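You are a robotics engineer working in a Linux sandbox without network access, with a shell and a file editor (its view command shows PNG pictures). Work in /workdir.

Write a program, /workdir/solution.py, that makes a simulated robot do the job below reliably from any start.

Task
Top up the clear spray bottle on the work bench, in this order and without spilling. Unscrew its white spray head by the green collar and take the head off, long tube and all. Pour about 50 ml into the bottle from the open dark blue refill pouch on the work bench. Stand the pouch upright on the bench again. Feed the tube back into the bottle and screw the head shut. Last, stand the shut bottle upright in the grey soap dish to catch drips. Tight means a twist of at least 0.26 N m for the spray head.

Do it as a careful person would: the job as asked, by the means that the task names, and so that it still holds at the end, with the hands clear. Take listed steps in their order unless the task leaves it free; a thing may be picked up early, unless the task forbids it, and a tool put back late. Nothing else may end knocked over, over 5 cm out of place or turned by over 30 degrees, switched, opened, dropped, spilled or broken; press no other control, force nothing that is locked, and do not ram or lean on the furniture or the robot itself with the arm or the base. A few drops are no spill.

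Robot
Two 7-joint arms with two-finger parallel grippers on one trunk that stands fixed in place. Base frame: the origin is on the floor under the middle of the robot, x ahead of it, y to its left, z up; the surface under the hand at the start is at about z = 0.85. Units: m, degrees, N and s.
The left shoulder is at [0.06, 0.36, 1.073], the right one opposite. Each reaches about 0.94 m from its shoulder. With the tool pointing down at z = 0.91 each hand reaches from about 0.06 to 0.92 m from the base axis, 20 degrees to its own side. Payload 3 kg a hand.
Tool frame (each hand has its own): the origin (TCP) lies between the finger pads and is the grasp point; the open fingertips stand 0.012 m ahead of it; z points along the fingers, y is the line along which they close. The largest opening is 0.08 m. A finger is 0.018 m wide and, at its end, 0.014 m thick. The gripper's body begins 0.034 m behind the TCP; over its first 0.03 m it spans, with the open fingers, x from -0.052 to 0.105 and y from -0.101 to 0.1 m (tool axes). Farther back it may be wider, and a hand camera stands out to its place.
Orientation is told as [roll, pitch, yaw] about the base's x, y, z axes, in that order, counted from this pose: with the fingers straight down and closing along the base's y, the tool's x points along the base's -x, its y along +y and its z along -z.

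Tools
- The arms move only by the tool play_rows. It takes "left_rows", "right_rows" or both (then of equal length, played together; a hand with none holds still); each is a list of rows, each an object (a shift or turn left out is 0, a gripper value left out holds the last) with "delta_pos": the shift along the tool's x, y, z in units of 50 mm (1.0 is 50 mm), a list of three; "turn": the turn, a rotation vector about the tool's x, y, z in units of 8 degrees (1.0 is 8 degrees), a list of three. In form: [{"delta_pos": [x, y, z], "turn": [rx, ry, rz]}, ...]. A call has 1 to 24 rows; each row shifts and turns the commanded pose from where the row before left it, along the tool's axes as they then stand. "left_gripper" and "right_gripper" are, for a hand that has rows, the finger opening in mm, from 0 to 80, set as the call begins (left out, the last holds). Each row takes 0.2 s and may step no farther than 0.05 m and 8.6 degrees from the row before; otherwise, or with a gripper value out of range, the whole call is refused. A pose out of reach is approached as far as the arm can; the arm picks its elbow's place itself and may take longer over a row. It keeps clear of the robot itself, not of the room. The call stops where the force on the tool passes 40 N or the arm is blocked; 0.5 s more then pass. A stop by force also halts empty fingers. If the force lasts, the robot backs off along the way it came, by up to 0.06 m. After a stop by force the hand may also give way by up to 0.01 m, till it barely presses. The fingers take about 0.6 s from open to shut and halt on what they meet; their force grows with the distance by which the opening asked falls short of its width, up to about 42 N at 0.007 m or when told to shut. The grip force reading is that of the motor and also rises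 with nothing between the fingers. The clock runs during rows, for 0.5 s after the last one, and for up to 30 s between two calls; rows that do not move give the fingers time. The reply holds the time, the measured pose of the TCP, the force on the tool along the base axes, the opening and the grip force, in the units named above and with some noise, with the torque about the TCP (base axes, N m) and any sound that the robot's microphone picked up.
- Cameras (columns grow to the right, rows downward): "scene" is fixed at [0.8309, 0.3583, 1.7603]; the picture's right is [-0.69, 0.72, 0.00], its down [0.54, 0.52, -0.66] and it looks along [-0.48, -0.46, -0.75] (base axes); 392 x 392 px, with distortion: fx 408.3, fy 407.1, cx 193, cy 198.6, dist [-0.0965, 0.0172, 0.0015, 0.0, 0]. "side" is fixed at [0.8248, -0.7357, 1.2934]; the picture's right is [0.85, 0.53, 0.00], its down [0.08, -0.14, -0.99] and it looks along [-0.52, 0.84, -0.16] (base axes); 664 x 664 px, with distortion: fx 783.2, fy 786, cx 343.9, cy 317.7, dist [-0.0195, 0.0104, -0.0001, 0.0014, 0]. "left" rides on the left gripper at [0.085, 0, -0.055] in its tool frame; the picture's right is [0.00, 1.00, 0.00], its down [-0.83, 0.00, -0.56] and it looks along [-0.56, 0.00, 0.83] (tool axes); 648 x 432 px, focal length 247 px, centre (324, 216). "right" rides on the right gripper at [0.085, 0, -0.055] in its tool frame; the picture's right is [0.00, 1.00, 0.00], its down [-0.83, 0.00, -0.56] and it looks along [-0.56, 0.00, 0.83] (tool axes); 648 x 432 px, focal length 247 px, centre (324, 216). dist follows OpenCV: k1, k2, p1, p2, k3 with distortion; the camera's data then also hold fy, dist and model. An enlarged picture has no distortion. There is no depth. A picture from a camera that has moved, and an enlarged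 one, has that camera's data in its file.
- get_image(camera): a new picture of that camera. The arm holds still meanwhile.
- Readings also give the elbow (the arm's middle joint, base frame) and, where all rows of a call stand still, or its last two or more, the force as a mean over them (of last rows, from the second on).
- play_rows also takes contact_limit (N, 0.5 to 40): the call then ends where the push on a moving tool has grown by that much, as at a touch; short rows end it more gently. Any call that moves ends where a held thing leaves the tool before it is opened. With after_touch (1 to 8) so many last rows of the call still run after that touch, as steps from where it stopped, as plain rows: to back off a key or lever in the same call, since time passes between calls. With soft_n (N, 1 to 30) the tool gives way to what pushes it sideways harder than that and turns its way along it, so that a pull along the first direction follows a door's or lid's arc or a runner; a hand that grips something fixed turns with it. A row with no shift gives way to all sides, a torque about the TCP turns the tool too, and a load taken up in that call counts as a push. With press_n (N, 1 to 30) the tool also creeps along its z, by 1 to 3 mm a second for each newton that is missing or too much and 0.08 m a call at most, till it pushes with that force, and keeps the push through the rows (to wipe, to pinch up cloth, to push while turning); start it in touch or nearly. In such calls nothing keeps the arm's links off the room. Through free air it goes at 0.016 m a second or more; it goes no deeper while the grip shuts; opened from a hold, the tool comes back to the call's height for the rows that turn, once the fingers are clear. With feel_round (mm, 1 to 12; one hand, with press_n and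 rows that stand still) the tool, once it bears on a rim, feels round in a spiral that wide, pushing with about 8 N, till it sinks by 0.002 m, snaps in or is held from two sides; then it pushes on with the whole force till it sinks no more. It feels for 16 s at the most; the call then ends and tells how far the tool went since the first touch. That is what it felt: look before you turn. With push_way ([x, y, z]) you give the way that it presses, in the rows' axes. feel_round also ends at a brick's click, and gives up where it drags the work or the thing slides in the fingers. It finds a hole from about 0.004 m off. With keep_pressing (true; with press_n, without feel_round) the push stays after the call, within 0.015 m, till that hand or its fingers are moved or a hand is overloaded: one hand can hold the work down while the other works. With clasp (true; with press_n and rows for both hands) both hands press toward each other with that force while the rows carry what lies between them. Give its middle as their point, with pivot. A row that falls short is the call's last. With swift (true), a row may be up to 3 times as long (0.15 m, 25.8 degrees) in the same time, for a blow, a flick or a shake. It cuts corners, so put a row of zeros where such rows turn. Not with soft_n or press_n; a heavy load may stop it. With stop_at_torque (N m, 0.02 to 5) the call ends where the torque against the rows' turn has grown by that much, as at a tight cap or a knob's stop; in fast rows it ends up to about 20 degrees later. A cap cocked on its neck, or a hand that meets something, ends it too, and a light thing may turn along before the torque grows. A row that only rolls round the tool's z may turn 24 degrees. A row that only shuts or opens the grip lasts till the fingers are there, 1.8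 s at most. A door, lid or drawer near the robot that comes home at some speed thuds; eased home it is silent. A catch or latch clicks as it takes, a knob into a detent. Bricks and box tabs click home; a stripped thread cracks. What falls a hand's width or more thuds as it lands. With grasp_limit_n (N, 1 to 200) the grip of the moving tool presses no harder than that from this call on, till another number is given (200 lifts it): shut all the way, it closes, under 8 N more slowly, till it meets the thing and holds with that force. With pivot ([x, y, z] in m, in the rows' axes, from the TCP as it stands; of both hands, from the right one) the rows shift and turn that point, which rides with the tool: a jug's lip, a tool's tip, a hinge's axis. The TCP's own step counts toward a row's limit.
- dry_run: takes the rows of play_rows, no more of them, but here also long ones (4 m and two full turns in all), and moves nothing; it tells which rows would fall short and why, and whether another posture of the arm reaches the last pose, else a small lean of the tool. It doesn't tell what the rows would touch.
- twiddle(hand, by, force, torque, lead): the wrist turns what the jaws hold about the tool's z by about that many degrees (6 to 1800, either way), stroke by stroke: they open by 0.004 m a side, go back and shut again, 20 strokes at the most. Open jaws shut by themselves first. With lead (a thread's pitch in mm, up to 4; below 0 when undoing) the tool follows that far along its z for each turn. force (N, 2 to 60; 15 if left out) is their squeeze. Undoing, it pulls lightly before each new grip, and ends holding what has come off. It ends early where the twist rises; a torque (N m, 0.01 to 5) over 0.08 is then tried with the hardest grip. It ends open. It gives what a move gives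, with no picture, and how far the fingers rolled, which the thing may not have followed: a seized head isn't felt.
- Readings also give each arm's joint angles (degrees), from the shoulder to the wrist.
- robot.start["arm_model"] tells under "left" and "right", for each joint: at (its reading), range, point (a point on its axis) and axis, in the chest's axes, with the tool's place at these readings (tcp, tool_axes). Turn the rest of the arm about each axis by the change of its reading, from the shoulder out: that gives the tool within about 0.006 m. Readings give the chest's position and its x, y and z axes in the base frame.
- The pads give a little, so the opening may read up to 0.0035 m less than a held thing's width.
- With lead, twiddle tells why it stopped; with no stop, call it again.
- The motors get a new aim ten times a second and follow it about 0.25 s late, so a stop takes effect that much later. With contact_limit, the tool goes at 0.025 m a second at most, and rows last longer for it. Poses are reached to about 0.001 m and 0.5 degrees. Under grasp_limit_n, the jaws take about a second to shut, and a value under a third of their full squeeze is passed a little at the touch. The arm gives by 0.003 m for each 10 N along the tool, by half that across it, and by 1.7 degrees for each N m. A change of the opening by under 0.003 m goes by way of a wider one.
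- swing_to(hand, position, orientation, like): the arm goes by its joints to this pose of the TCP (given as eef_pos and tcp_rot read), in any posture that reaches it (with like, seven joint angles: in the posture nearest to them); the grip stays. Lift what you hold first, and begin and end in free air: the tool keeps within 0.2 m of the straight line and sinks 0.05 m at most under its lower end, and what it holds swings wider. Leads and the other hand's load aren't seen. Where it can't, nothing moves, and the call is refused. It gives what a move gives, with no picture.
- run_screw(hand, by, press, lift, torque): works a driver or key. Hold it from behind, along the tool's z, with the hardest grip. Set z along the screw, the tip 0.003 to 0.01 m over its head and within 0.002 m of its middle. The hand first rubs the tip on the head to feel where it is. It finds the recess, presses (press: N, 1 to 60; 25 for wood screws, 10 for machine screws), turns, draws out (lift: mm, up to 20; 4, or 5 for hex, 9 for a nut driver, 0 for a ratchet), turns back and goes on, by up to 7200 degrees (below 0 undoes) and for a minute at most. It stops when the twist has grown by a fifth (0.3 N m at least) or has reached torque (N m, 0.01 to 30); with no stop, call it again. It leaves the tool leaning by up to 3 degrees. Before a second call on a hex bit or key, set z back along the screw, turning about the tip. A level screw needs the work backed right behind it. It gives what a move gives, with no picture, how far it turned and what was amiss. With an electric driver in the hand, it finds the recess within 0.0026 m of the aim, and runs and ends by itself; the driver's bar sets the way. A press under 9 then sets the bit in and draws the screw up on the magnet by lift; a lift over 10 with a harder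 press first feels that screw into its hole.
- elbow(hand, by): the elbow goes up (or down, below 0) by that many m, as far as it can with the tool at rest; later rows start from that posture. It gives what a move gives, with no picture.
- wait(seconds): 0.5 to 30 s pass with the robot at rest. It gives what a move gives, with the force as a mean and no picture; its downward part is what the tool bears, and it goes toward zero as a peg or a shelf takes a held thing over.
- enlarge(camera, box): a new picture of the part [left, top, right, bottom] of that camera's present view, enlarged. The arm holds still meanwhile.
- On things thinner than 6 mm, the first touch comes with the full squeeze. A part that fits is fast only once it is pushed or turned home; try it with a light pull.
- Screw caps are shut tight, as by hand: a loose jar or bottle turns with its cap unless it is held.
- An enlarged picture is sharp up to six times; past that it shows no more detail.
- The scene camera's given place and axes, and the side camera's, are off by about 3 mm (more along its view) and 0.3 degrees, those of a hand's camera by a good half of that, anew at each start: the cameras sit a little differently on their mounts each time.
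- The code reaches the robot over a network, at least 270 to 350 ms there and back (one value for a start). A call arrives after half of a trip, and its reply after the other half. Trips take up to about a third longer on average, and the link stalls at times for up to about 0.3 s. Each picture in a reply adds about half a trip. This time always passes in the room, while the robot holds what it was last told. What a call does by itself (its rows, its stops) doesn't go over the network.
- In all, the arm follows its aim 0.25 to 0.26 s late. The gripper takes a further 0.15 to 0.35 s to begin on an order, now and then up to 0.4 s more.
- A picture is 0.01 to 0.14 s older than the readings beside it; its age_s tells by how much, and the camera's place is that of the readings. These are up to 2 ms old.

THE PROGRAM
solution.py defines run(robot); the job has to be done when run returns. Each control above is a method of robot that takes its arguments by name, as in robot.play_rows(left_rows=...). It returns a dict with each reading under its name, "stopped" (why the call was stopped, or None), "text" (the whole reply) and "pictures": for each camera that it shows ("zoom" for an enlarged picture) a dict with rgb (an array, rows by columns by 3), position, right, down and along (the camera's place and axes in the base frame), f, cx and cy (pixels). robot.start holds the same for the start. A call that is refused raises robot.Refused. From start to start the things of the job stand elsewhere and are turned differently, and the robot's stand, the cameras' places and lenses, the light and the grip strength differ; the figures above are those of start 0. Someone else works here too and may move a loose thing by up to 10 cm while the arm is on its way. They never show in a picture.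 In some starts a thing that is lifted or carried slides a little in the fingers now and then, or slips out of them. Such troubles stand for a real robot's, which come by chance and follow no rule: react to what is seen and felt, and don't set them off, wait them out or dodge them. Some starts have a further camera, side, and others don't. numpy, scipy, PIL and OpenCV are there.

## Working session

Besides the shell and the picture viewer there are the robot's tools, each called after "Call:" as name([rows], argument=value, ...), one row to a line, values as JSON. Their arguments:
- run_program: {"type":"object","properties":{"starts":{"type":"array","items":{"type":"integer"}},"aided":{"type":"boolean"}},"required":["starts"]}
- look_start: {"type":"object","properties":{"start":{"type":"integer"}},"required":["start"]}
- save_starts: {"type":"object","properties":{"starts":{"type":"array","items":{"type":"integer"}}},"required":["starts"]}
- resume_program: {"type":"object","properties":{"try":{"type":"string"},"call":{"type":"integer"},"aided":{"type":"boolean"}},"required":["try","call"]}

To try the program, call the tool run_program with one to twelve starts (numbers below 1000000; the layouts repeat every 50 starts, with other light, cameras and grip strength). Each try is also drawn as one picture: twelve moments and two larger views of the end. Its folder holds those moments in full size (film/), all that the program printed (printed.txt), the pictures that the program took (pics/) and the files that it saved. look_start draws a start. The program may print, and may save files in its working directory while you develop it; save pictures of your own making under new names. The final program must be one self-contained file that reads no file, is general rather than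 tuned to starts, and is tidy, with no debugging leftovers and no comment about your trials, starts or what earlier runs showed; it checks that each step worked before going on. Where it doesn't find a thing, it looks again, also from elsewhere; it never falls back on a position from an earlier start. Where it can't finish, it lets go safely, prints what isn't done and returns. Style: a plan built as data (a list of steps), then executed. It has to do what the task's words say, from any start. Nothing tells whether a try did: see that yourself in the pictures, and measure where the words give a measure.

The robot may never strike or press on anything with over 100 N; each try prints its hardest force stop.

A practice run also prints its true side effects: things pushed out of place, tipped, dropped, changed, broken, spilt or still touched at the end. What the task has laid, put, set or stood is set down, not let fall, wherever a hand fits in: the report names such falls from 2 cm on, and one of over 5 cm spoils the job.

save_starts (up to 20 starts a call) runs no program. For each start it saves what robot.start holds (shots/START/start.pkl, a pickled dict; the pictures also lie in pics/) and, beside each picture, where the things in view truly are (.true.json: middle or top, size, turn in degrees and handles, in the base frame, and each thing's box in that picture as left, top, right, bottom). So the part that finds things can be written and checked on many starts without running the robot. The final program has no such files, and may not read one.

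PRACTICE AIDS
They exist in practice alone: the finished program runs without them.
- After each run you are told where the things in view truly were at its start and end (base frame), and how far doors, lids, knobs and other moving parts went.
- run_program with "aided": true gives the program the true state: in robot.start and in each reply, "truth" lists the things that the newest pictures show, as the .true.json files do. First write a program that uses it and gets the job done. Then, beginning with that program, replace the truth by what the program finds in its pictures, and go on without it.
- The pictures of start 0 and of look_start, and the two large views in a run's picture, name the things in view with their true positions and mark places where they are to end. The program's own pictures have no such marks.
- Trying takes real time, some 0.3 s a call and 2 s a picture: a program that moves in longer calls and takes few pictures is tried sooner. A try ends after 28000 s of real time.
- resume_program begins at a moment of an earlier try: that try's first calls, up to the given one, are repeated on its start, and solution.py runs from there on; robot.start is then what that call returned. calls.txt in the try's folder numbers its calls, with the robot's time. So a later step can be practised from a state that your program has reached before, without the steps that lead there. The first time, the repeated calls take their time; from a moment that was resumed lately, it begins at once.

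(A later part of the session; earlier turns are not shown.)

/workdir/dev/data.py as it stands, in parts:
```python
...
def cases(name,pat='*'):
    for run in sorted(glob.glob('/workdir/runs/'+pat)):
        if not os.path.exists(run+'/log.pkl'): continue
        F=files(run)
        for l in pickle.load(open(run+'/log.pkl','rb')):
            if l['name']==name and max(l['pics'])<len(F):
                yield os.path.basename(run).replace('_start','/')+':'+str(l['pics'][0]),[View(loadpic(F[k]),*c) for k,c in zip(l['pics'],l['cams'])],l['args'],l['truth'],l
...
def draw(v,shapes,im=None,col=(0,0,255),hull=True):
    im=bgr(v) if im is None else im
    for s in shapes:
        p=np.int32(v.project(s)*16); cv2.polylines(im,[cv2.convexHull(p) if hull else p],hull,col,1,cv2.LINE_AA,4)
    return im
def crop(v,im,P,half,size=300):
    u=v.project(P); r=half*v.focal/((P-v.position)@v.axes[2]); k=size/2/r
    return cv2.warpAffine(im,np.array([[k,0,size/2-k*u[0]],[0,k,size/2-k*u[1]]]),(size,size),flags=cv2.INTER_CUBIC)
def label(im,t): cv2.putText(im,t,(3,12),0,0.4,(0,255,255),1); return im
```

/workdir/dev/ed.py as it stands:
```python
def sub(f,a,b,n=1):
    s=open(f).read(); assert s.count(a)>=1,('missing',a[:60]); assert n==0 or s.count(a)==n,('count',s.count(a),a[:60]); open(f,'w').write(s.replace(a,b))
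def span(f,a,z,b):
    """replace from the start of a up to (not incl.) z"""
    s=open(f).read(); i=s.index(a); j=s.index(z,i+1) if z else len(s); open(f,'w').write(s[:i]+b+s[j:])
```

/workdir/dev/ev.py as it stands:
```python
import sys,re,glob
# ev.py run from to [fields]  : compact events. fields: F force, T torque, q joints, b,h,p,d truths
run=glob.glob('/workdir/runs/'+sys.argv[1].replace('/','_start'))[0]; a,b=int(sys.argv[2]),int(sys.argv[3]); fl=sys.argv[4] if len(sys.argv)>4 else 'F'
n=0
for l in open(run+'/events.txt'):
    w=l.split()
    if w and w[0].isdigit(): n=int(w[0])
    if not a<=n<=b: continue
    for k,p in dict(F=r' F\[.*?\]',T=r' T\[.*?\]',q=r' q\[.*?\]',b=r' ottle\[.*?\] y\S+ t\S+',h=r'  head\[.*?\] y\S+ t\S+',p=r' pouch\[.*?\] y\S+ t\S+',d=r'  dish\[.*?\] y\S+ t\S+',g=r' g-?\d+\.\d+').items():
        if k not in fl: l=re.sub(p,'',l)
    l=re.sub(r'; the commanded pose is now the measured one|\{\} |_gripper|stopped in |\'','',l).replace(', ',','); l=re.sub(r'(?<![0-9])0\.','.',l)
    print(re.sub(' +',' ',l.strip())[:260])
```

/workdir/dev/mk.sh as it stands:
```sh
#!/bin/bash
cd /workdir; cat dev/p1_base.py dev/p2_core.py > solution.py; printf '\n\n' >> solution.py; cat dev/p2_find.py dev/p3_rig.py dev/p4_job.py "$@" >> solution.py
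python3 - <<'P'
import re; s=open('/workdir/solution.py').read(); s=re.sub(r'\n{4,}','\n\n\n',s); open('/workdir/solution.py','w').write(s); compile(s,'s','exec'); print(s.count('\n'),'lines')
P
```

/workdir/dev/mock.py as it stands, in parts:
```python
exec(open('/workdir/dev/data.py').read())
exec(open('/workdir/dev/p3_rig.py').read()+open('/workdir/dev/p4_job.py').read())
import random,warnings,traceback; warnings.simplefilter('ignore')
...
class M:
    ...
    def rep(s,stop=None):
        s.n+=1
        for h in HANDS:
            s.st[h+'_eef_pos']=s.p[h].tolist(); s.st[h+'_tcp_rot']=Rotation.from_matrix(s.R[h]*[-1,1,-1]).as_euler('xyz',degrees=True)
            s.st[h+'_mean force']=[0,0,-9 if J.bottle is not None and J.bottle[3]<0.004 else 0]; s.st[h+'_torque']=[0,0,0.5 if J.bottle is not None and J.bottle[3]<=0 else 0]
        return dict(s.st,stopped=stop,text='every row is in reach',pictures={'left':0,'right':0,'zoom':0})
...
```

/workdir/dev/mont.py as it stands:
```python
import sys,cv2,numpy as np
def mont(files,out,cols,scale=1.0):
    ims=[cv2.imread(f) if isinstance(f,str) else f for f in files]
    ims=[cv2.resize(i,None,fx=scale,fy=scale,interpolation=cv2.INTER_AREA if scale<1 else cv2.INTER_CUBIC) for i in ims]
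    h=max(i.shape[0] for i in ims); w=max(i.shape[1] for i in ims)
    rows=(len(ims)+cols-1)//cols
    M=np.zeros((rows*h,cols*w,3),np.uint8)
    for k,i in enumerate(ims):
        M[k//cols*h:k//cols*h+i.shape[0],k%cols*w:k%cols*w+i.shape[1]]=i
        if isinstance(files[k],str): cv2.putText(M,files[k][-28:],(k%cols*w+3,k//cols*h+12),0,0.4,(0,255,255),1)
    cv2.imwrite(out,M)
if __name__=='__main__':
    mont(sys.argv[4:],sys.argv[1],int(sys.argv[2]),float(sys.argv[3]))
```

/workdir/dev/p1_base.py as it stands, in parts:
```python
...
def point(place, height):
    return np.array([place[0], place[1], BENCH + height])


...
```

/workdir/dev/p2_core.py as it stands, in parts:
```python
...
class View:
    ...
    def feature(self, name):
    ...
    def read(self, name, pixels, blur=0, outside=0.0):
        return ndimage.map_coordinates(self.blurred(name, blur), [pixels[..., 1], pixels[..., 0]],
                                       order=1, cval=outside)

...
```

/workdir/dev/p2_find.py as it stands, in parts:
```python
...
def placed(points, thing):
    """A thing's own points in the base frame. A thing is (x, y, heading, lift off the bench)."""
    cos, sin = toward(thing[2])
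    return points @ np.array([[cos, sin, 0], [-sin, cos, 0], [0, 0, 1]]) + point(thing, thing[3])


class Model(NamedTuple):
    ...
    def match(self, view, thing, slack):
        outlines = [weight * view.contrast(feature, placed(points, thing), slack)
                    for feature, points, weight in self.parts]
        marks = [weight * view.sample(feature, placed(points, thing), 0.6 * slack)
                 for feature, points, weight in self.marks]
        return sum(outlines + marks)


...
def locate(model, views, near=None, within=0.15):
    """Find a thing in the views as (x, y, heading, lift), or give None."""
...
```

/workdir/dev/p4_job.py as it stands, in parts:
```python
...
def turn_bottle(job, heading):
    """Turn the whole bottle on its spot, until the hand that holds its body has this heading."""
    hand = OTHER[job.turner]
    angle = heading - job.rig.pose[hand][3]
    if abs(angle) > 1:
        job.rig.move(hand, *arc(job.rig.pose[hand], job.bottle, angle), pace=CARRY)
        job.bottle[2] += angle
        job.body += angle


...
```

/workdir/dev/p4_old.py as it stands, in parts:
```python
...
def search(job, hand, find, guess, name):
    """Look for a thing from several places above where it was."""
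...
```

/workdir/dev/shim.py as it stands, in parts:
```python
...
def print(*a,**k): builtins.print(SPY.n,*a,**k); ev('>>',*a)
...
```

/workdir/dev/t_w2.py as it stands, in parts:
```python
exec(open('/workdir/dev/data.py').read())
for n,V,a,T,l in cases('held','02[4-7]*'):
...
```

```bash
cd /workdir/dev; for r in 027_start12 027_start9 024_start3 020_start0; do echo $r; sed -n '/== take_head_off/,/== survey/p' ../runs/$r/events.txt | grep "SEE collar" | awk '{print $6,$NF}' | tr '\n' ' '; echo; done; n=$(grep "== screw_shut" ../runs/027_start12/events.txt | awk '{print $3}'); python3 ev.py 027/12 $((n-1)) $((n+22)) bh | grep -v wait | sed 's/: the force on the tool changed.*got//' | cut -c1-200
```

```text
027_start12
624.8104, 33 539.8104, 16 534.7104, 16 439.7104, 15 350.2104, 6 320.2104, 6 
027_start9
624.5758, 44 539.5758, 15 534.4758, 15 434.4758, 15 350.2258, 7 320.2258, 8 
024_start3
624.3624, 26 539.3624, 16 534.3624, 15 434.3624, 14 350.1124, 8 320.1124, 8 
020_start0
624.7802, 27 539.7802, 17 534.7802, 18 444.7802, 19 350.0302, 9 320.0302, 9 266.7311, 8 235.0, 8 
203 441.1 L [.4485,.0901,1.1044] w.0322 | ottle[.449,.089,.969] y-89.0 t0 head[.449,.089,1.025] y-14.0 t0
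204 444.8 {contact_limit: 2.5} L [.4484,.0897,1.0825] w.0322 STOP row 14 (left hand) | ottle[.449,.089,.969] y-88.0 t0 head[.449,.
== screw_shut 204
205 453.0 {stop_at_torque: .18} L [.4503,.0901,1.0819] w.0322 R [.4515,.0708,.9597] w.0499 | ottle[.45,.089,.969] y-84.0 t0 head[.45,.089,1.003] y-93.0 t0
208 457.2 {left: 48,grasp_limit_n: 200} L [.4504,.09,1.082] w.0481 | ottle[.45,.089,.969] y-84.0 t0 head[.45,.089,1.003] y-93.0 t0
209 459.2 L [.5068,.1469,1.0824] w.0481 | ottle[.45,.089,.969] y-84.0 t0 head[.45,.089,1.003] y-93.0 t0
210 462.4 R [.4404,.0721,.9596] w.0499 | ottle[.449,.088,.969] y-118.0 t0 head[.449,.088,1.003] y-128.0 t0
211 465.9 L [.4032,.1545,1.0833] w.0481 | ottle[.449,.088,.969] y-118.0 t0 head[.449,.088,1.003] y-128.0 t0
SEE collar [54] [.4498,.0893,624.8104,.0032] .47 err [.8,1.3] 33
213 469.2 {left: 48} L [.45,.0903,1.0822] w.0483 | ottle[.449,.088,.969] y-118.0 t0 head[.449,.087,1.003] y-116.0 t0
214 470.8 {left: 0,grasp_limit_n: 200} L [.4499,.0891,1.0827] w.0323 | ottle[.45,.088,.969] y-119.0 t0 head[.45,.088,1.003] y-112.0 t0
215 476.2 {stop_at_torque: .18} L [.451,.09,1.0823] w.0323 R [.452,.0708,.9603] w.0499 | ottle[.45,.089,.97] y-83.0 t0 head[.45,.089,1.002] y168.0 t0
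218 480.3 {left: 48,grasp_limit_n: 200} L [.4505,.0896,1.0825] w.0482 | ottle[.451,.088,.969] y-84.0 t0 head[.451,.088,1.002] y169.0 t0
219 482.4 L [.5064,.146,1.0828] w.0482 | ottle[.451,.088,.969] y-84.0 t0 head[.451,.088,1.002] y169.0 t0
220 484.0 R [.4512,.07,.9597] w.0499 | ottle[.451,.089,.969] y-88.0 t0 head[.451,.089,1.002] y164.0 t0
221 485.6 {right: 80,grasp_limit_n: 200} R [.4512,.07,.9597] w.0798 | ottle[.45,.089,.969] y-89.0 t0 head[.45,.089,1.002] y164.0 t0
222 488.6 R [.4506,.0093,1.0809] w.0798 | ottle[.45,.089,.969] y-89.0 t0 head[.45,.089,1.002] y164.0 t0
223 491.1 L [.4496,.1698,1.0821] w.0482 | ottle[.45,.089,.969] y-89.0 t0 head[.45,.089,1.002] y164.0 t0
224 492.9 {left: 80} L [.4514,.1676,.9608] w.08 | ottle[.45,.089,.969] y-89.0 t0 head[.45,.089,1.002] y164.0 t0
SEE collar [55] [.4501,.0901,539.8104,.0022] .45 err [.1,1.1] 16
226 495.9 {left: 80} L [.4508,.1077,.9606] w.08 | ottle[.45,.089,.969] y-89.0 t0 head[.45,.089,1.002] y164.0 t0
```

```bash
cd /workdir/dev; python3 - <<'E'
from ed import *
F='p4_job.py'
sub(F,'''        job.bottle[2] += angle
        job.body += angle
''','''        job.bottle[2] += 0 if job.head_off else angle
        job.body += angle
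''')
E
./mk.sh dev/shim.py; python3 mock.py 1 | tail -3
```

```text
1453 lines
Not done: unscrew the spray head and take it off; pour from the pouch into the bottle; stand the pouch on the bench again; feed the tube back into the bottle; screw the spray head shut; stand the bottle in the soap dish; take the hands away
The hands stay where they are: the left hand does not get rid of its load.
-- 0 89 102
```

Call:
run_program(starts=[25,85,68,50,51,52,53,54,57,58,60,61], aided=true)

```text
start 25: the program ran to its end; ended at 796 s after 397 calls; force stops 0; side effects: none; picture: runs/031_start25/film.png
truly, at the start (base frame, m): spray bottle middle [0.359, 0.05, 0.969], turned -90.0 degrees; open refill pouch middle [0.521, -0.036, 0.975], turned -55.0 degrees; bench top top [0.585, -0.07, 0.85], turned -90.0 degrees; soap dish middle [0.377, 0.211, 0.862], turned -41.0 degrees; spray nozzle middle [0.359, 0.002, 1.12], turned to 90.0 degrees (shut 0.0, open 90.0); trigger middle [0.359, 0.016, 1.088], turned to -0.0 degrees (shut 0.0, open 19.0); spray head middle [0.359, 0.049, 0.999], turned -90.0 degrees; soda crystals tub middle [0.87, 0.28, 1.405], turned -89.0 degrees; fabric softener middle [0.87, 0.45, 1.473], turned -98.0 degrees; junior shampoo bottle middle [0.87, 0.12, 1.439], turned -80.0 degrees; shower gel bottle middle [0.87, 0.01, 1.43], turned -98.0 degrees
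truly, at the end (base frame, m): spray bottle middle [0.379, 0.21, 0.978], turned -26.0 degrees; open refill pouch middle [0.36, -0.417, 0.975], turned 81.0 degrees; bench top top [0.585, -0.07, 0.85], turned -90.0 degrees; soap dish middle [0.377, 0.211, 0.862], turned -41.0 degrees; spray head middle [0.379, 0.21, 1.009], turned -37.0 degrees; spray nozzle middle [0.417, 0.181, 1.129], turned to 90.0 degrees (shut 0.0, open 90.0); trigger middle [0.405, 0.19, 1.098], turned to -0.0 degrees (shut 0.0, open 19.0)
truly, parts that move: spray nozzle turns from 0 (shut) to 90 (open) degrees: 90 at the start, 90 to 90 on the way, 90 at the end; trigger turns from 0 (shut) to 19 (open) degrees: -0 at the start, -0 to -0 on the way, -0 at the end; middle bench drawer slides from 0 (shut) to 340 (open) mm: 0 at the start, 0 to 0 on the way, 0 at the end; right bench drawer slides from 0 (shut) to 340 (open) mm: 0 at the start, 0 to 0 on the way, 0 at the end; left bench drawer slides from 0 (shut) to 340 (open) mm: 0 at the start, 0 to 0 on the way, 0 at the end
397 Done: poured about 51 ml.

start 85: the program ran to its end; ended at 750 s after 384 calls; force stops 0; side effects: none; picture: runs/031_start85/film.png
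truly, at the start (base frame, m): spray bottle middle [0.371, 0.05, 0.969], turned -90.0 degrees; open refill pouch middle [0.303, -0.145, 0.975], turned 29.0 degrees; bench top top [0.585, -0.07, 0.85], turned -90.0 degrees; soap dish middle [0.567, -0.028, 0.862], turned 153.0 degrees; spray head middle [0.371, 0.05, 0.999], turned -90.0 degrees; spray nozzle middle [0.371, 0.002, 1.12], turned to 90.0 degrees (shut 0.0, open 90.0); trigger middle [0.371, 0.017, 1.088], turned to -0.0 degrees (shut 0.0, open 19.0); lid middle [0.87, -0.24, 1.39], turned -80.0 degrees; soda crystals tub middle [0.87, 0.28, 1.405], turned -89.0 degrees; junior shampoo bottle middle [0.87, 0.12, 1.439], turned -80.0 degrees; mouthwash bottle middle [0.87, -0.11, 1.448], turned -89.0 degrees
truly, at the end (base frame, m): spray bottle middle [0.567, -0.028, 0.978], turned -9.0 degrees; open refill pouch middle [0.36, -0.414, 0.975], turned 81.0 degrees; bench top top [0.585, -0.07, 0.85], turned -90.0 degrees; soap dish middle [0.567, -0.028, 0.862], turned 153.0 degrees
truly, parts that move: spray nozzle turns from 0 (shut) to 90 (open) degrees: 90 at the start, 90 to 90 on the way, 90 at the end; trigger turns from 0 (shut) to 19 (open) degrees: -0 at the start, -0 to -0 on the way, -0 at the end; middle bench drawer slides from 0 (shut) to 340 (open) mm: 0 at the start, 0 to 0 on the way, 0 at the end; right bench drawer slides from 0 (shut) to 340 (open) mm: 0 at the start, 0 to 0 on the way, 0 at the end; left bench drawer slides from 0 (shut) to 340 (open) mm: 0 at the start, 0 to 0 on the way, 0 at the end
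384 Done: poured about 50 ml.

start 68: the program ran to its end; ended at 840 s after 424 calls; force stops 0; side effects: none; picture: runs/031_start68/film.png
truly, at the start (base frame, m): spray bottle middle [0.43, 0.061, 0.969], turned -90.0 degrees; open refill pouch middle [0.364, -0.114, 0.975], turned 14.0 degrees; bench top top [0.585, -0.02, 0.85], turned -90.0 degrees; soap dish middle [0.844, 0.099, 0.862], turned 176.0 degrees; spray head middle [0.43, 0.06, 0.999], turned -90.0 degrees; spray nozzle middle [0.43, 0.013, 1.12], turned to 90.0 degrees (shut 0.0, open 90.0); trigger middle [0.43, 0.027, 1.088], turned to -0.0 degrees (shut 0.0, open 19.0); clay mask jar middle [0.87, -0.19, 1.367], turned -80.0 degrees; lid middle [0.87, -0.19, 1.39], turned -80.0 degrees; junior shampoo bottle middle [0.87, 0.17, 1.439], turned -80.0 degrees; soda crystals tub middle [0.87, 0.33, 1.405], turned -89.0 degrees
truly, at the end (base frame, m): spray bottle middle [0.842, 0.098, 0.978], turned 6.0 degrees; open refill pouch middle [0.4, -0.416, 0.975], turned 80.0 degrees; bench top top [0.585, -0.02, 0.85], turned -90.0 degrees; soap dish middle [0.844, 0.099, 0.862], turned 176.0 degrees
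truly, parts that move: spray nozzle turns from 0 (shut) to 90 (open) degrees: 90 at the start, 90 to 90 on the way, 90 at the end; trigger turns from 0 (shut) to 19 (open) degrees: -0 at the start, -0 to -0 on the way, -0 at the end; shower gel bottle flip lid turns from 0 (shut) to 150 (open) degrees: -0 at the start, -0 to -0 on the way, -0 at the end; middle bench drawer slides from 0 (shut) to 340 (open) mm: 0 at the start, 0 to 0 on the way, 0 at the end; right bench drawer slides from 0 (shut) to 340 (open) mm: 0 at the start, 0 to 0 on the way, 0 at the end; soap dispenser pump slides from 0 (shut) to 13 (open) mm: -0 at the start, -0 to -0 on the way, -0 at the end
424 Done: poured about 48 ml.

start 50: the program ran to its end; ended at 918 s after 476 calls; force stops 0; side effects: none; picture: runs/031_start50/film.png
truly, at the start (base frame, m): spray bottle middle [0.462, 0.1, 0.969], turned -90.0 degrees; open refill pouch middle [0.446, -0.179, 0.975], turned 166.0 degrees; bench top top [0.585, -0.02, 0.85], turned -90.0 degrees; soap dish middle [0.612, 0.061, 0.862], turned 53.0 degrees; spray head middle [0.462, 0.099, 0.999], turned -90.0 degrees; spray nozzle middle [0.462, 0.052, 1.12], turned to 90.0 degrees (shut 0.0, open 90.0); trigger middle [0.462, 0.066, 1.088], turned to -0.0 degrees (shut 0.0, open 19.0)
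truly, at the end (base frame, m): spray bottle middle [0.611, 0.059, 0.978], turned -107.0 degrees; open refill pouch middle [0.401, -0.413, 0.975], turned 82.0 degrees; bench top top [0.585, -0.02, 0.85], turned -90.0 degrees; soap dish middle [0.612, 0.061, 0.862], turned 53.0 degrees
truly, parts that move: spray nozzle turns from 0 (shut) to 90 (open) degrees: 90 at the start, 90 to 90 on the way, 90 at the end; trigger turns from 0 (shut) to 19 (open) degrees: -0 at the start, -0 to -0 on the way, -0 at the end; middle bench drawer slides from 0 (shut) to 340 (open) mm: 0 at the start, 0 to 0 on the way, 0 at the end; right bench drawer slides from 0 (shut) to 340 (open) mm: 0 at the start, 0 to 0 on the way, 0 at the end; left bench drawer slides from 0 (shut) to 340 (open) mm: 0 at the start, 0 to 0 on the way, 0 at the end; junior shampoo bottle flip lid turns from 0 (shut) to 150 (open) degrees: -0 at the start, -0 to -0 on the way, -0 at the end; shower gel bottle flip lid turns from 0 (shut) to 150 (open) degrees: -0 at the start, -0 to -0 on the way, -0 at the end
162 Setback: the bottle's neck is not seen where it was expected.
396 Setback: the bottle has slid in the fingers.
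476 Done: poured about 52 ml.

start 51: the program ran to its end; ended at 762 s after 385 calls; force stops 0; side effects: none; picture: runs/031_start51/film.png
truly, at the start (base frame, m): spray bottle middle [0.523, 0.05, 0.969], turned -90.0 degrees; open refill pouch middle [0.376, -0.17, 0.975], turned 22.0 degrees; bench top top [0.635, -0.07, 0.85], turned -90.0 degrees; soap dish middle [0.646, 0.082, 0.862], turned 12.0 degrees; spray nozzle middle [0.523, 0.002, 1.12], turned to 90.0 degrees (shut 0.0, open 90.0); spray head middle [0.523, 0.049, 0.999], turned -90.0 degrees; trigger middle [0.523, 0.016, 1.088], turned to -0.0 degrees (shut 0.0, open 19.0); soda crystals tub middle [0.92, 0.28, 1.405], turned -89.0 degrees; lid middle [0.92, 0.28, 1.466], turned -89.0 degrees
truly, at the end (base frame, m): spray bottle middle [0.648, 0.082, 0.978], turned 5.0 degrees; open refill pouch middle [0.399, -0.416, 0.975], turned 80.0 degrees; bench top top [0.635, -0.07, 0.85], turned -90.0 degrees; soap dish middle [0.646, 0.082, 0.862], turned 12.0 degrees
truly, parts that move: spray nozzle turns from 0 (shut) to 90 (open) degrees: 90 at the start, 90 to 90 on the way, 90 at the end; trigger turns from 0 (shut) to 19 (open) degrees: -0 at the start, -0 to -0 on the way, -0 at the end; middle bench drawer slides from 0 (shut) to 340 (open) mm: 0 at the start, 0 to 0 on the way, 0 at the end; right bench drawer slides from 0 (shut) to 340 (open) mm: 0 at the start, 0 to 0 on the way, 0 at the end; left bench drawer slides from 0 (shut) to 340 (open) mm: 0 at the start, 0 to 0 on the way, 0 at the end
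385 Done: poured about 50 ml.

start 52: the program ran to its end; ended at 826 s after 429 calls; force stops 0; side effects: none; picture: runs/031_start52/film.png
truly, at the start (base frame, m): spray bottle middle [0.48, 0.004, 0.969], turned -90.0 degrees; open refill pouch middle [0.434, -0.334, 0.975], turned -132.0 degrees; bench top top [0.635, -0.07, 0.85], turned -90.0 degrees; soap dish middle [0.694, -0.021, 0.862], turned 116.0 degrees; spray nozzle middle [0.48, -0.044, 1.12], turned to 90.0 degrees (shut 0.0, open 90.0); spray head middle [0.48, 0.004, 0.999], turned -90.0 degrees; trigger middle [0.48, -0.029, 1.088], turned to -0.0 degrees (shut 0.0, open 19.0); clay mask jar middle [0.92, -0.24, 1.367], turned -80.0 degrees; lid middle [0.92, -0.24, 1.39], turned -80.0 degrees
truly, at the end (base frame, m): spray bottle middle [0.698, -0.023, 0.978], turned -55.0 degrees; open refill pouch middle [0.401, -0.416, 0.975], turned 80.0 degrees; bench top top [0.635, -0.07, 0.85], turned -90.0 degrees; soap dish middle [0.694, -0.021, 0.862], turned 116.0 degrees
truly, parts that move: spray nozzle turns from 0 (shut) to 90 (open) degrees: 90 at the start, 90 to 90 on the way, 90 at the end; trigger turns from 0 (shut) to 19 (open) degrees: -0 at the start, -0 to -0 on the way, -0 at the end; right bench drawer slides from 0 (shut) to 340 (open) mm: 0 at the start, 0 to 0 on the way, 0 at the end; middle bench drawer slides from 0 (shut) to 340 (open) mm: 0 at the start, 0 to 0 on the way, 0 at the end
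429 Done: poured about 48 ml.

start 53: the program ran to its end; ended at 776 s after 385 calls; force stops 0; side effects: none; picture: runs/031_start53/film.png
truly, at the start (base frame, m): spray bottle middle [0.469, 0.1, 0.969], turned -90.0 degrees; open refill pouch middle [0.331, -0.214, 0.975], turned -12.0 degrees; bench top top [0.585, -0.02, 0.85], turned -90.0 degrees; soap dish middle [0.605, 0.069, 0.862], turned -37.0 degrees; spray nozzle middle [0.469, 0.052, 1.12], turned to 90.0 degrees (shut 0.0, open 90.0); spray head middle [0.469, 0.099, 0.999], turned -90.0 degrees; trigger middle [0.469, 0.066, 1.088], turned to -0.0 degrees (shut 0.0, open 19.0)
truly, at the end (base frame, m): spray bottle middle [0.606, 0.067, 0.978], turned -38.0 degrees; open refill pouch middle [0.402, -0.415, 0.975], turned 80.0 degrees; bench top top [0.585, -0.02, 0.85], turned -90.0 degrees; soap dish middle [0.605, 0.069, 0.862], turned -37.0 degrees
truly, parts that move: spray nozzle turns from 0 (shut) to 90 (open) degrees: 90 at the start, 90 to 90 on the way, 90 at the end; trigger turns from 0 (shut) to 19 (open) degrees: -0 at the start, -0 to -0 on the way, -0 at the end; middle bench drawer slides from 0 (shut) to 340 (open) mm: 0 at the start, 0 to 0 on the way, 0 at the end; right bench drawer slides from 0 (shut) to 340 (open) mm: 0 at the start, 0 to 0 on the way, 0 at the end
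385 Done: poured about 50 ml.

start 54: the program ran to its end; ended at 774 s after 409 calls; force stops 0; side effects: none; picture: runs/031_start54/film.png
truly, at the start (base frame, m): spray bottle middle [0.43, 0.063, 0.969], turned -90.0 degrees; open refill pouch middle [0.283, -0.067, 0.975], turned 148.0 degrees; bench top top [0.585, -0.02, 0.85], turned -90.0 degrees; soap dish middle [0.621, -0.029, 0.862], turned -99.0 degrees; spray nozzle middle [0.43, 0.015, 1.12], turned to 90.0 degrees (shut 0.0, open 90.0); spray head middle [0.43, 0.063, 0.999], turned -90.0 degrees; trigger middle [0.43, 0.03, 1.088], turned to -0.0 degrees (shut 0.0, open 19.0); mouthwash bottle middle [0.87, -0.06, 1.448], turned -89.0 degrees; junior shampoo bottle middle [0.87, 0.17, 1.439], turned -80.0 degrees; shower gel bottle middle [0.87, 0.06, 1.43], turned -98.0 degrees; soda crystals tub middle [0.87, 0.33, 1.405], turned -89.0 degrees
truly, at the end (base frame, m): spray bottle middle [0.615, -0.031, 0.978], turned -89.0 degrees; open refill pouch middle [0.398, -0.412, 0.975], turned 82.0 degrees; bench top top [0.585, -0.02, 0.85], turned -90.0 degrees; soap dish middle [0.621, -0.029, 0.862], turned -99.0 degrees
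truly, parts that move: spray nozzle turns from 0 (shut) to 90 (open) degrees: 90 at the start, 90 to 90 on the way, 90 at the end; trigger turns from 0 (shut) to 19 (open) degrees: -0 at the start, -0 to -0 on the way, -0 at the end; middle bench drawer slides from 0 (shut) to 340 (open) mm: 0 at the start, 0 to 0 on the way, 0 at the end; right bench drawer slides from 0 (shut) to 340 (open) mm: 0 at the start, 0 to 0 on the way, 0 at the end; junior shampoo bottle flip lid turns from 0 (shut) to 150 (open) degrees: -0 at the start, -0 to -0 on the way, -0 at the end; shower gel bottle flip lid turns from 0 (shut) to 150 (open) degrees: -0 at the start, -0 to -0 on the way, -0 at the end
409 Done: poured about 51 ml.

start 57: the program ran to its end; ended at 761 s after 397 calls; force stops 0; side effects: none; picture: runs/031_start57/film.png
truly, at the start (base frame, m): spray bottle middle [0.48, 0.153, 0.969], turned -90.0 degrees; open refill pouch middle [0.689, 0.02, 0.975], turned 163.0 degrees; bench top top [0.635, -0.02, 0.85], turned -90.0 degrees; soap dish middle [0.623, 0.217, 0.862], turned 97.0 degrees; spray nozzle middle [0.48, 0.105, 1.12], turned to 90.0 degrees (shut 0.0, open 90.0); spray head middle [0.48, 0.152, 0.999], turned -90.0 degrees; trigger middle [0.48, 0.119, 1.088], turned to -0.0 degrees (shut 0.0, open 19.0)
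truly, at the end (base frame, m): spray bottle middle [0.623, 0.217, 0.978], turned -75.0 degrees; open refill pouch middle [0.402, -0.413, 0.975], turned 80.0 degrees; bench top top [0.635, -0.02, 0.85], turned -90.0 degrees; soap dish middle [0.623, 0.217, 0.862], turned 97.0 degrees; spray head middle [0.623, 0.216, 1.009], turned -81.0 degrees; spray nozzle middle [0.631, 0.169, 1.129], turned to 90.0 degrees (shut 0.0, open 90.0)
truly, parts that move: spray nozzle turns from 0 (shut) to 90 (open) degrees: 90 at the start, 90 to 90 on the way, 90 at the end; trigger turns from 0 (shut) to 19 (open) degrees: -0 at the start, -0 to -0 on the way, -0 at the end; middle bench drawer slides from 0 (shut) to 340 (open) mm: 0 at the start, 0 to 0 on the way, 0 at the end; right bench drawer slides from 0 (shut) to 340 (open) mm: 0 at the start, 0 to 0 on the way, 0 at the end; soap dispenser pump slides from 0 (shut) to 13 (open) mm: -0 at the start, -0 to -0 on the way, -0 at the end
397 Done: poured about 51 ml.

start 58: the program ran to its end; ended at 905 s after 493 calls; force stops 0; side effects: none; picture: runs/031_start58/film.png
truly, at the start (base frame, m): spray bottle middle [0.482, 0.1, 0.969], turned -90.0 degrees; open refill pouch middle [0.481, -0.248, 0.975], turned 60.0 degrees; bench top top [0.685, -0.02, 0.85], turned -90.0 degrees; soap dish middle [0.633, 0.219, 0.862], turned -146.0 degrees; spray head middle [0.482, 0.1, 0.999], turned -90.0 degrees; spray nozzle middle [0.482, 0.052, 1.12], turned to 90.0 degrees (shut 0.0, open 90.0); trigger middle [0.482, 0.067, 1.088], turned to -0.0 degrees (shut 0.0, open 19.0)
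truly, at the end (base frame, m): spray bottle middle [0.633, 0.217, 0.978], turned -126.0 degrees; open refill pouch middle [0.409, -0.418, 0.975], turned 81.0 degrees; bench top top [0.685, -0.02, 0.85], turned -90.0 degrees; soap dish middle [0.633, 0.219, 0.862], turned -146.0 degrees; spray nozzle middle [0.599, 0.183, 1.129], turned to 90.0 degrees (shut 0.0, open 90.0); spray head middle [0.632, 0.217, 1.009], turned -134.0 degrees; trigger middle [0.609, 0.193, 1.098], turned to -0.0 degrees (shut 0.0, open 19.0)
truly, parts that move: spray nozzle turns from 0 (shut) to 90 (open) degrees: 90 at the start, 90 to 90 on the way, 90 at the end; trigger turns from 0 (shut) to 19 (open) degrees: -0 at the start, -0 to -0 on the way, -0 at the end; middle bench drawer slides from 0 (shut) to 340 (open) mm: 0 at the start, 0 to 0 on the way, 0 at the end; right bench drawer slides from 0 (shut) to 340 (open) mm: 0 at the start, 0 to 0 on the way, 0 at the end; soap dispenser pump slides from 0 (shut) to 13 (open) mm: -0 at the start, -0 to -0 on the way, -0 at the end
135 Setback: the pouch has slid in the fingers.
409 Setback: the bottle has slid in the fingers.
493 Done: poured about 51 ml.

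start 60: the program ran to its end; ended at 791 s after 409 calls; force stops 0; side effects: none; picture: runs/031_start60/film.png
truly, at the start (base frame, m): spray bottle middle [0.469, 0.05, 0.969], turned -90.0 degrees; open refill pouch middle [0.453, -0.098, 0.975], turned 37.0 degrees; bench top top [0.585, -0.07, 0.85], turned -90.0 degrees; soap dish middle [0.705, -0.073, 0.862], turned 5.0 degrees; spray head middle [0.469, 0.049, 0.999], turned -90.0 degrees; spray nozzle middle [0.469, 0.002, 1.12], turned to 90.0 degrees (shut 0.0, open 90.0); trigger middle [0.469, 0.016, 1.088], turned to -0.0 degrees (shut 0.0, open 19.0); junior shampoo bottle middle [0.87, 0.12, 1.439], turned -80.0 degrees; shower gel bottle middle [0.87, 0.01, 1.43], turned -98.0 degrees; lid middle [0.87, 0.28, 1.466], turned -89.0 degrees; junior shampoo bottle flip lid middle [0.87, 0.12, 1.542], turned to -0.0 degrees (shut 0.0, open 150.0)
truly, at the end (base frame, m): spray bottle middle [0.705, -0.072, 0.978], turned -6.0 degrees; open refill pouch middle [0.403, -0.415, 0.975], turned 78.0 degrees; bench top top [0.585, -0.07, 0.85], turned -90.0 degrees; soap dish middle [0.705, -0.073, 0.862], turned 5.0 degrees
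truly, parts that move: spray nozzle turns from 0 (shut) to 90 (open) degrees: 90 at the start, 90 to 90 on the way, 90 at the end; trigger turns from 0 (shut) to 19 (open) degrees: -0 at the start, -0 to -0 on the way, -0 at the end; junior shampoo bottle flip lid turns from 0 (shut) to 150 (open) degrees: -0 at the start, -0 to -0 on the way, -0 at the end; middle bench drawer slides from 0 (shut) to 340 (open) mm: 0 at the start, 0 to 0 on the way, 0 at the end; left bench drawer slides from 0 (shut) to 340 (open) mm: 0 at the start, 0 to 0 on the way, 0 at the end; shower gel bottle flip lid turns from 0 (shut) to 150 (open) degrees: -0 at the start, -0 to -0 on the way, -0 at the end
34 Setback: a move of the right hand was stopped: stopped in row 14 (right hand): the held thing left the tool; the commanded pose is now the measured one.
409 Done: poured about 49 ml.

start 61: the program ran to its end; ended at 797 s after 404 calls; force stops 0; side effects: none; picture: runs/031_start61/film.png
truly, at the start (base frame, m): spray bottle middle [0.48, 0.073, 0.969], turned -90.0 degrees; open refill pouch middle [0.441, -0.079, 0.975], turned -149.0 degrees; bench top top [0.635, 0.03, 0.85], turned -90.0 degrees; soap dish middle [0.478, 0.276, 0.862], turned -3.0 degrees; spray head middle [0.48, 0.072, 0.999], turned -90.0 degrees; spray nozzle middle [0.48, 0.025, 1.12], turned to 90.0 degrees (shut 0.0, open 90.0); trigger middle [0.48, 0.039, 1.088], turned to -0.0 degrees (shut 0.0, open 19.0)
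truly, at the end (base frame, m): spray bottle middle [0.477, 0.278, 0.978], turned 11.0 degrees; open refill pouch middle [0.401, -0.416, 0.975], turned 81.0 degrees; bench top top [0.635, 0.03, 0.85], turned -90.0 degrees; soap dish middle [0.478, 0.276, 0.862], turned -3.0 degrees; spray head middle [0.478, 0.278, 1.009], turned 4.0 degrees; spray nozzle middle [0.525, 0.282, 1.129], turned to 90.0 degrees (shut 0.0, open 90.0); trigger middle [0.51, 0.28, 1.098], turned to -0.0 degrees (shut 0.0, open 19.0)
truly, parts that move: spray nozzle turns from 0 (shut) to 90 (open) degrees: 90 at the start, 90 to 90 on the way, 90 at the end; trigger turns from 0 (shut) to 19 (open) degrees: -0 at the start, -0 to -0 on the way, -0 at the end; middle bench drawer slides from 0 (shut) to 340 (open) mm: 0 at the start, 0 to 0 on the way, 0 at the end; left bench drawer slides from 0 (shut) to 340 (open) mm: 0 at the start, 0 to 0 on the way, 0 at the end
404 Done: poured about 49 ml.
```

```bash
cd /workdir/dev; sed -i "s/\[0,0,-9 if J.bottle is not None and J.bottle\[3\]<0.004 else 0\]/[0,0,0]/" mock.py; python3 slides.py '031*' | cut -c1-250; cat > t_sum.py <<'E'
import re,glob,sys,numpy as np
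for run in sorted(glob.glob('/workdir/runs/'+sys.argv[1])):
    s=open(run+'/events.txt').read(); L=s.splitlines(); cl=[]
    for i,l in enumerate(L[:-2]):
        m=re.match(r"(\d+) \S+ \{'(\w)\w+_gripper': (48|80|34), 'grasp",l)
        if m and ' wait ' in L[i+2]:
            f=eval(re.search(m[2].upper()+r' F(\[.*?\])',L[i+2])[1])
            if f[2]<=-0.45: cl.append(f"{m[1]}{m[2]}{m[3]}:{f[2]}")
    out=''
    if '== screw_shut' in s:
        sc=s.split('== screw_shut')[-1].split('== survey')[0]
        T=[[eval(t)[2] for t in re.findall(r' T(\[.*?\])',l)] for l in sc.splitlines() if ' wait ' in l]
        out=f"maxT {np.max(T):.2f} strokes {sc.count('stop_at_torque')} hdg {[l.split()[-1] for l in sc.splitlines() if 'SEE collar' in l]} feel {s.count('feel_round')}".replace("'",'')
    print(run[-11:].replace('_start','/'),'cling',cl,out)
E
python3 t_sum.py '031*'; python3 ev.py 031/50 156 163 b | cut -c1-200;  python3 ev.py 031/60 32 37 p | cut -c1-250
```

```text
031_start25: 
031_start50: 34L:head slid 5 t1; 41:ottle MOVED [ 4. 13.  0.] 0deg; 41:head MOVED [ 3. 13.  0.] 0deg; 395L:head slid 9 t3; 
031_start51: 
031_start52: 
031_start53: 
031_start54: 
031_start57: 
031_start58: 134R:pouch slid 17 t0; 408L:head slid 13 t1; 
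031_start60: 32R:pouch slid 25 t0; 34R:ottle slid 412 t0; 
031_start61: 
031_start68: 
031_start85: 
031/25 cling ['39l48:-1.17'] maxT 0.49 strokes 5 hdg [8, 6, 6, 3, 3, 3] feel 1
031/50 cling [] maxT 0.48 strokes 5 hdg [13, 11, 11, 10, 9, 9] feel 0
031/51 cling [] maxT 0.47 strokes 5 hdg [1, 2, 1, 2, 1, 1] feel 0
031/52 cling [] maxT 0.49 strokes 5 hdg [-8, -10, -10, -11, -11, -11] feel 1
031/53 cling [] maxT 0.46 strokes 5 hdg [-7, -7, -7, -7, -7, -7] feel 1
031/54 cling [] maxT 0.52 strokes 5 hdg [0, -4, -4, -4, -4, -4] feel 0
031/57 cling [] maxT 0.43 strokes 5 hdg [-3, -3, -3, -3, -4, -4] feel 0
031/58 cling [] maxT 0.54 strokes 5 hdg [0, 0, 0, -1, -2, -1] feel 1
031/60 cling [] maxT 0.45 strokes 5 hdg [7, 8, 8, 2, 1, 1] feel 0
031/61 cling [] maxT 0.45 strokes 5 hdg [2, 2, 2, 1, -3, -3] feel 0
031/68 cling ['218r34:-0.45'] maxT 0.49 strokes 5 hdg [3, 3, 2, -10, -10, -10] feel 1
031/85 cling [] maxT 0.49 strokes 5 hdg [9, 6, 6, -2, -2, -2] feel 1
157 340.1 R [.442,.0415,1.2002] w.0015 | ottle[.447,.064,.969] y-89.0 t0
158 wait L R
159 wait L R
SEE level 33 67.2
SEE seat 34 [1.1,-.1,-1.4] .84
SEE neck [35] [.4471,.0765,709.8245,.0] .19 err [.1,12.5] 79
>> Setback: the bottles neck is not seen where it was expected.
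163 350.1 R [.4238,-.0648,1.1881] w.0015 | ottle[.447,.064,.969] y-89.0 t0
32 63.6 R [.4541,-.0969,1.1155] w.0012 | pouch[.453,-.098,.982] y36.0 t0
33 67.8 R [.4001,-.4205,1.1131] w.0011 | pouch[.399,-.422,.98] y36.0 t0
34 71.6 R [.3996,-.4206,1.1147] w.0002 STOP row 14 (right hand): the held thing left the tool | pouch[.4,-.422,.975] y78.0 t0
>> Setback: a move of the right hand was stopped: row 14 (right hand): the held thing left the tool.
35 73.2 {right: 34,grasp_limit_n: 200} R [.3996,-.4206,1.1146] w.0339 | pouch[.4,-.422,.975] y78.0 t0
36 74.7 R [.3988,-.4205,1.1165] w.0339 | pouch[.4,-.422,.975] y78.0 t0
37 wait L R
```

```bash
cd /workdir/dev; python3 - <<'E'
import re,glob,numpy as np
for run in sorted(glob.glob('/workdir/runs/02[4-7]*')+glob.glob('/workdir/runs/031*')):
    s=open(run+'/events.txt').read()
    m=re.findall(r'SEE neck \[\d+\] \[.*?\] (\S+) (NONE)? err (\[.*?\])',s)
    if not m: continue
    e=np.array([eval(x[2]) for x in m]); sc=np.array([float(x[0]) for x in m]); n=np.linalg.norm(e,axis=1)
    print(run[-11:].replace('_start','/').lstrip('/'),'%.0f/%.0f s%.2f'%(np.median(n),n.max(),sc.min()),end=' | ')
exec(open('/workdir/dev/data.py').read())
out=[]
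for n,V,a,T,l in cases('neck','031_start50'):
    if len(V)==1:
        locate(NECK,V,*a); r,s=locate.last; v=V[0]
        out.append(label(crop(v,draw(v,[placed(p[1],r) for p in NECK.parts]),point(a[0],0.225),0.045,300),n+' %.2f'%s))
        if n.endswith(':35'): out.append(crop(v,np.uint8(255*np.dstack([v.feature('clear')]*3)),point(a[0],0.225),0.045,300))
mont(out[2:7],'../tmp/a.png',5)
E
```

```text
024/10 3/3 s0.29 | 024/11 1/2 s0.31 | 024/12 1/6 s0.27 | 024/13 3/3 s0.32 | 024/14 1/1 s0.33 | 024/15 1/1 s0.32 | 024/18 2/4 s0.33 | 024/3 1/1 s0.34 | 024/4 4/4 s0.28 | 024/6 1/2 s0.31 | 024/8 3/3 s0.33 | 024/9 3/3 s0.32 | 025/17 3/3 s0.31 | 025/19 2/3 s0.31 | 025/21 2/3 s0.30 | 025/22 0/1 s0.30 | 025/26 0/1 s0.28 | 025/27 3/4 s0.35 | 025/28 1/1 s0.30 | 025/29 1/1 s0.31 | 025/30 3/3 s0.27 | 025/31 1/6 s0.24 | 025/9 3/4 s0.29 | 026/16 2/2 s0.25 | 026/24 4/5 s0.26 | 026/25 2/2 s0.28 | 026/32 3/3 s0.29 | 026/34 2/2 s0.34 | 026/35 2/2 s0.33 | 026/36 1/1 s0.31 | 026/38 2/2 s0.35 | 026/39 2/3 s0.30 | 026/5 1/1 s0.28 | 026/7 2/4 s0.28 | 027/12 1/1 s0.30 | 027/16 1/1 s0.27 | 027/18 4/4 s0.33 | 027/23 1/1 s0.37 | 027/24 4/6 s0.29 | 027/33 1/1 s0.29 | 027/35 2/2 s0.33 | 027/37 4/5 s0.30 | 027/39 3/5 s0.29 | 027/6 1/2 s0.32 | 027/9 4/4 s0.32 | 031/25 2/2 s0.28 | 031/50 0/13 s0.19 | 031/51 6/7 s0.29 | 031/52 1/2 s0.30 | 031/53 1/2 s0.31 | 031/54 3/3 s0.35 | 031/57 2/3 s0.27 | 031/58 1/2 s0.33 | 031/60 3/4 s0.29 | 031/61 1/1 s0.28 | 031/68 1/1 s0.34 | 031/85 1/2 s0.30 | 
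```

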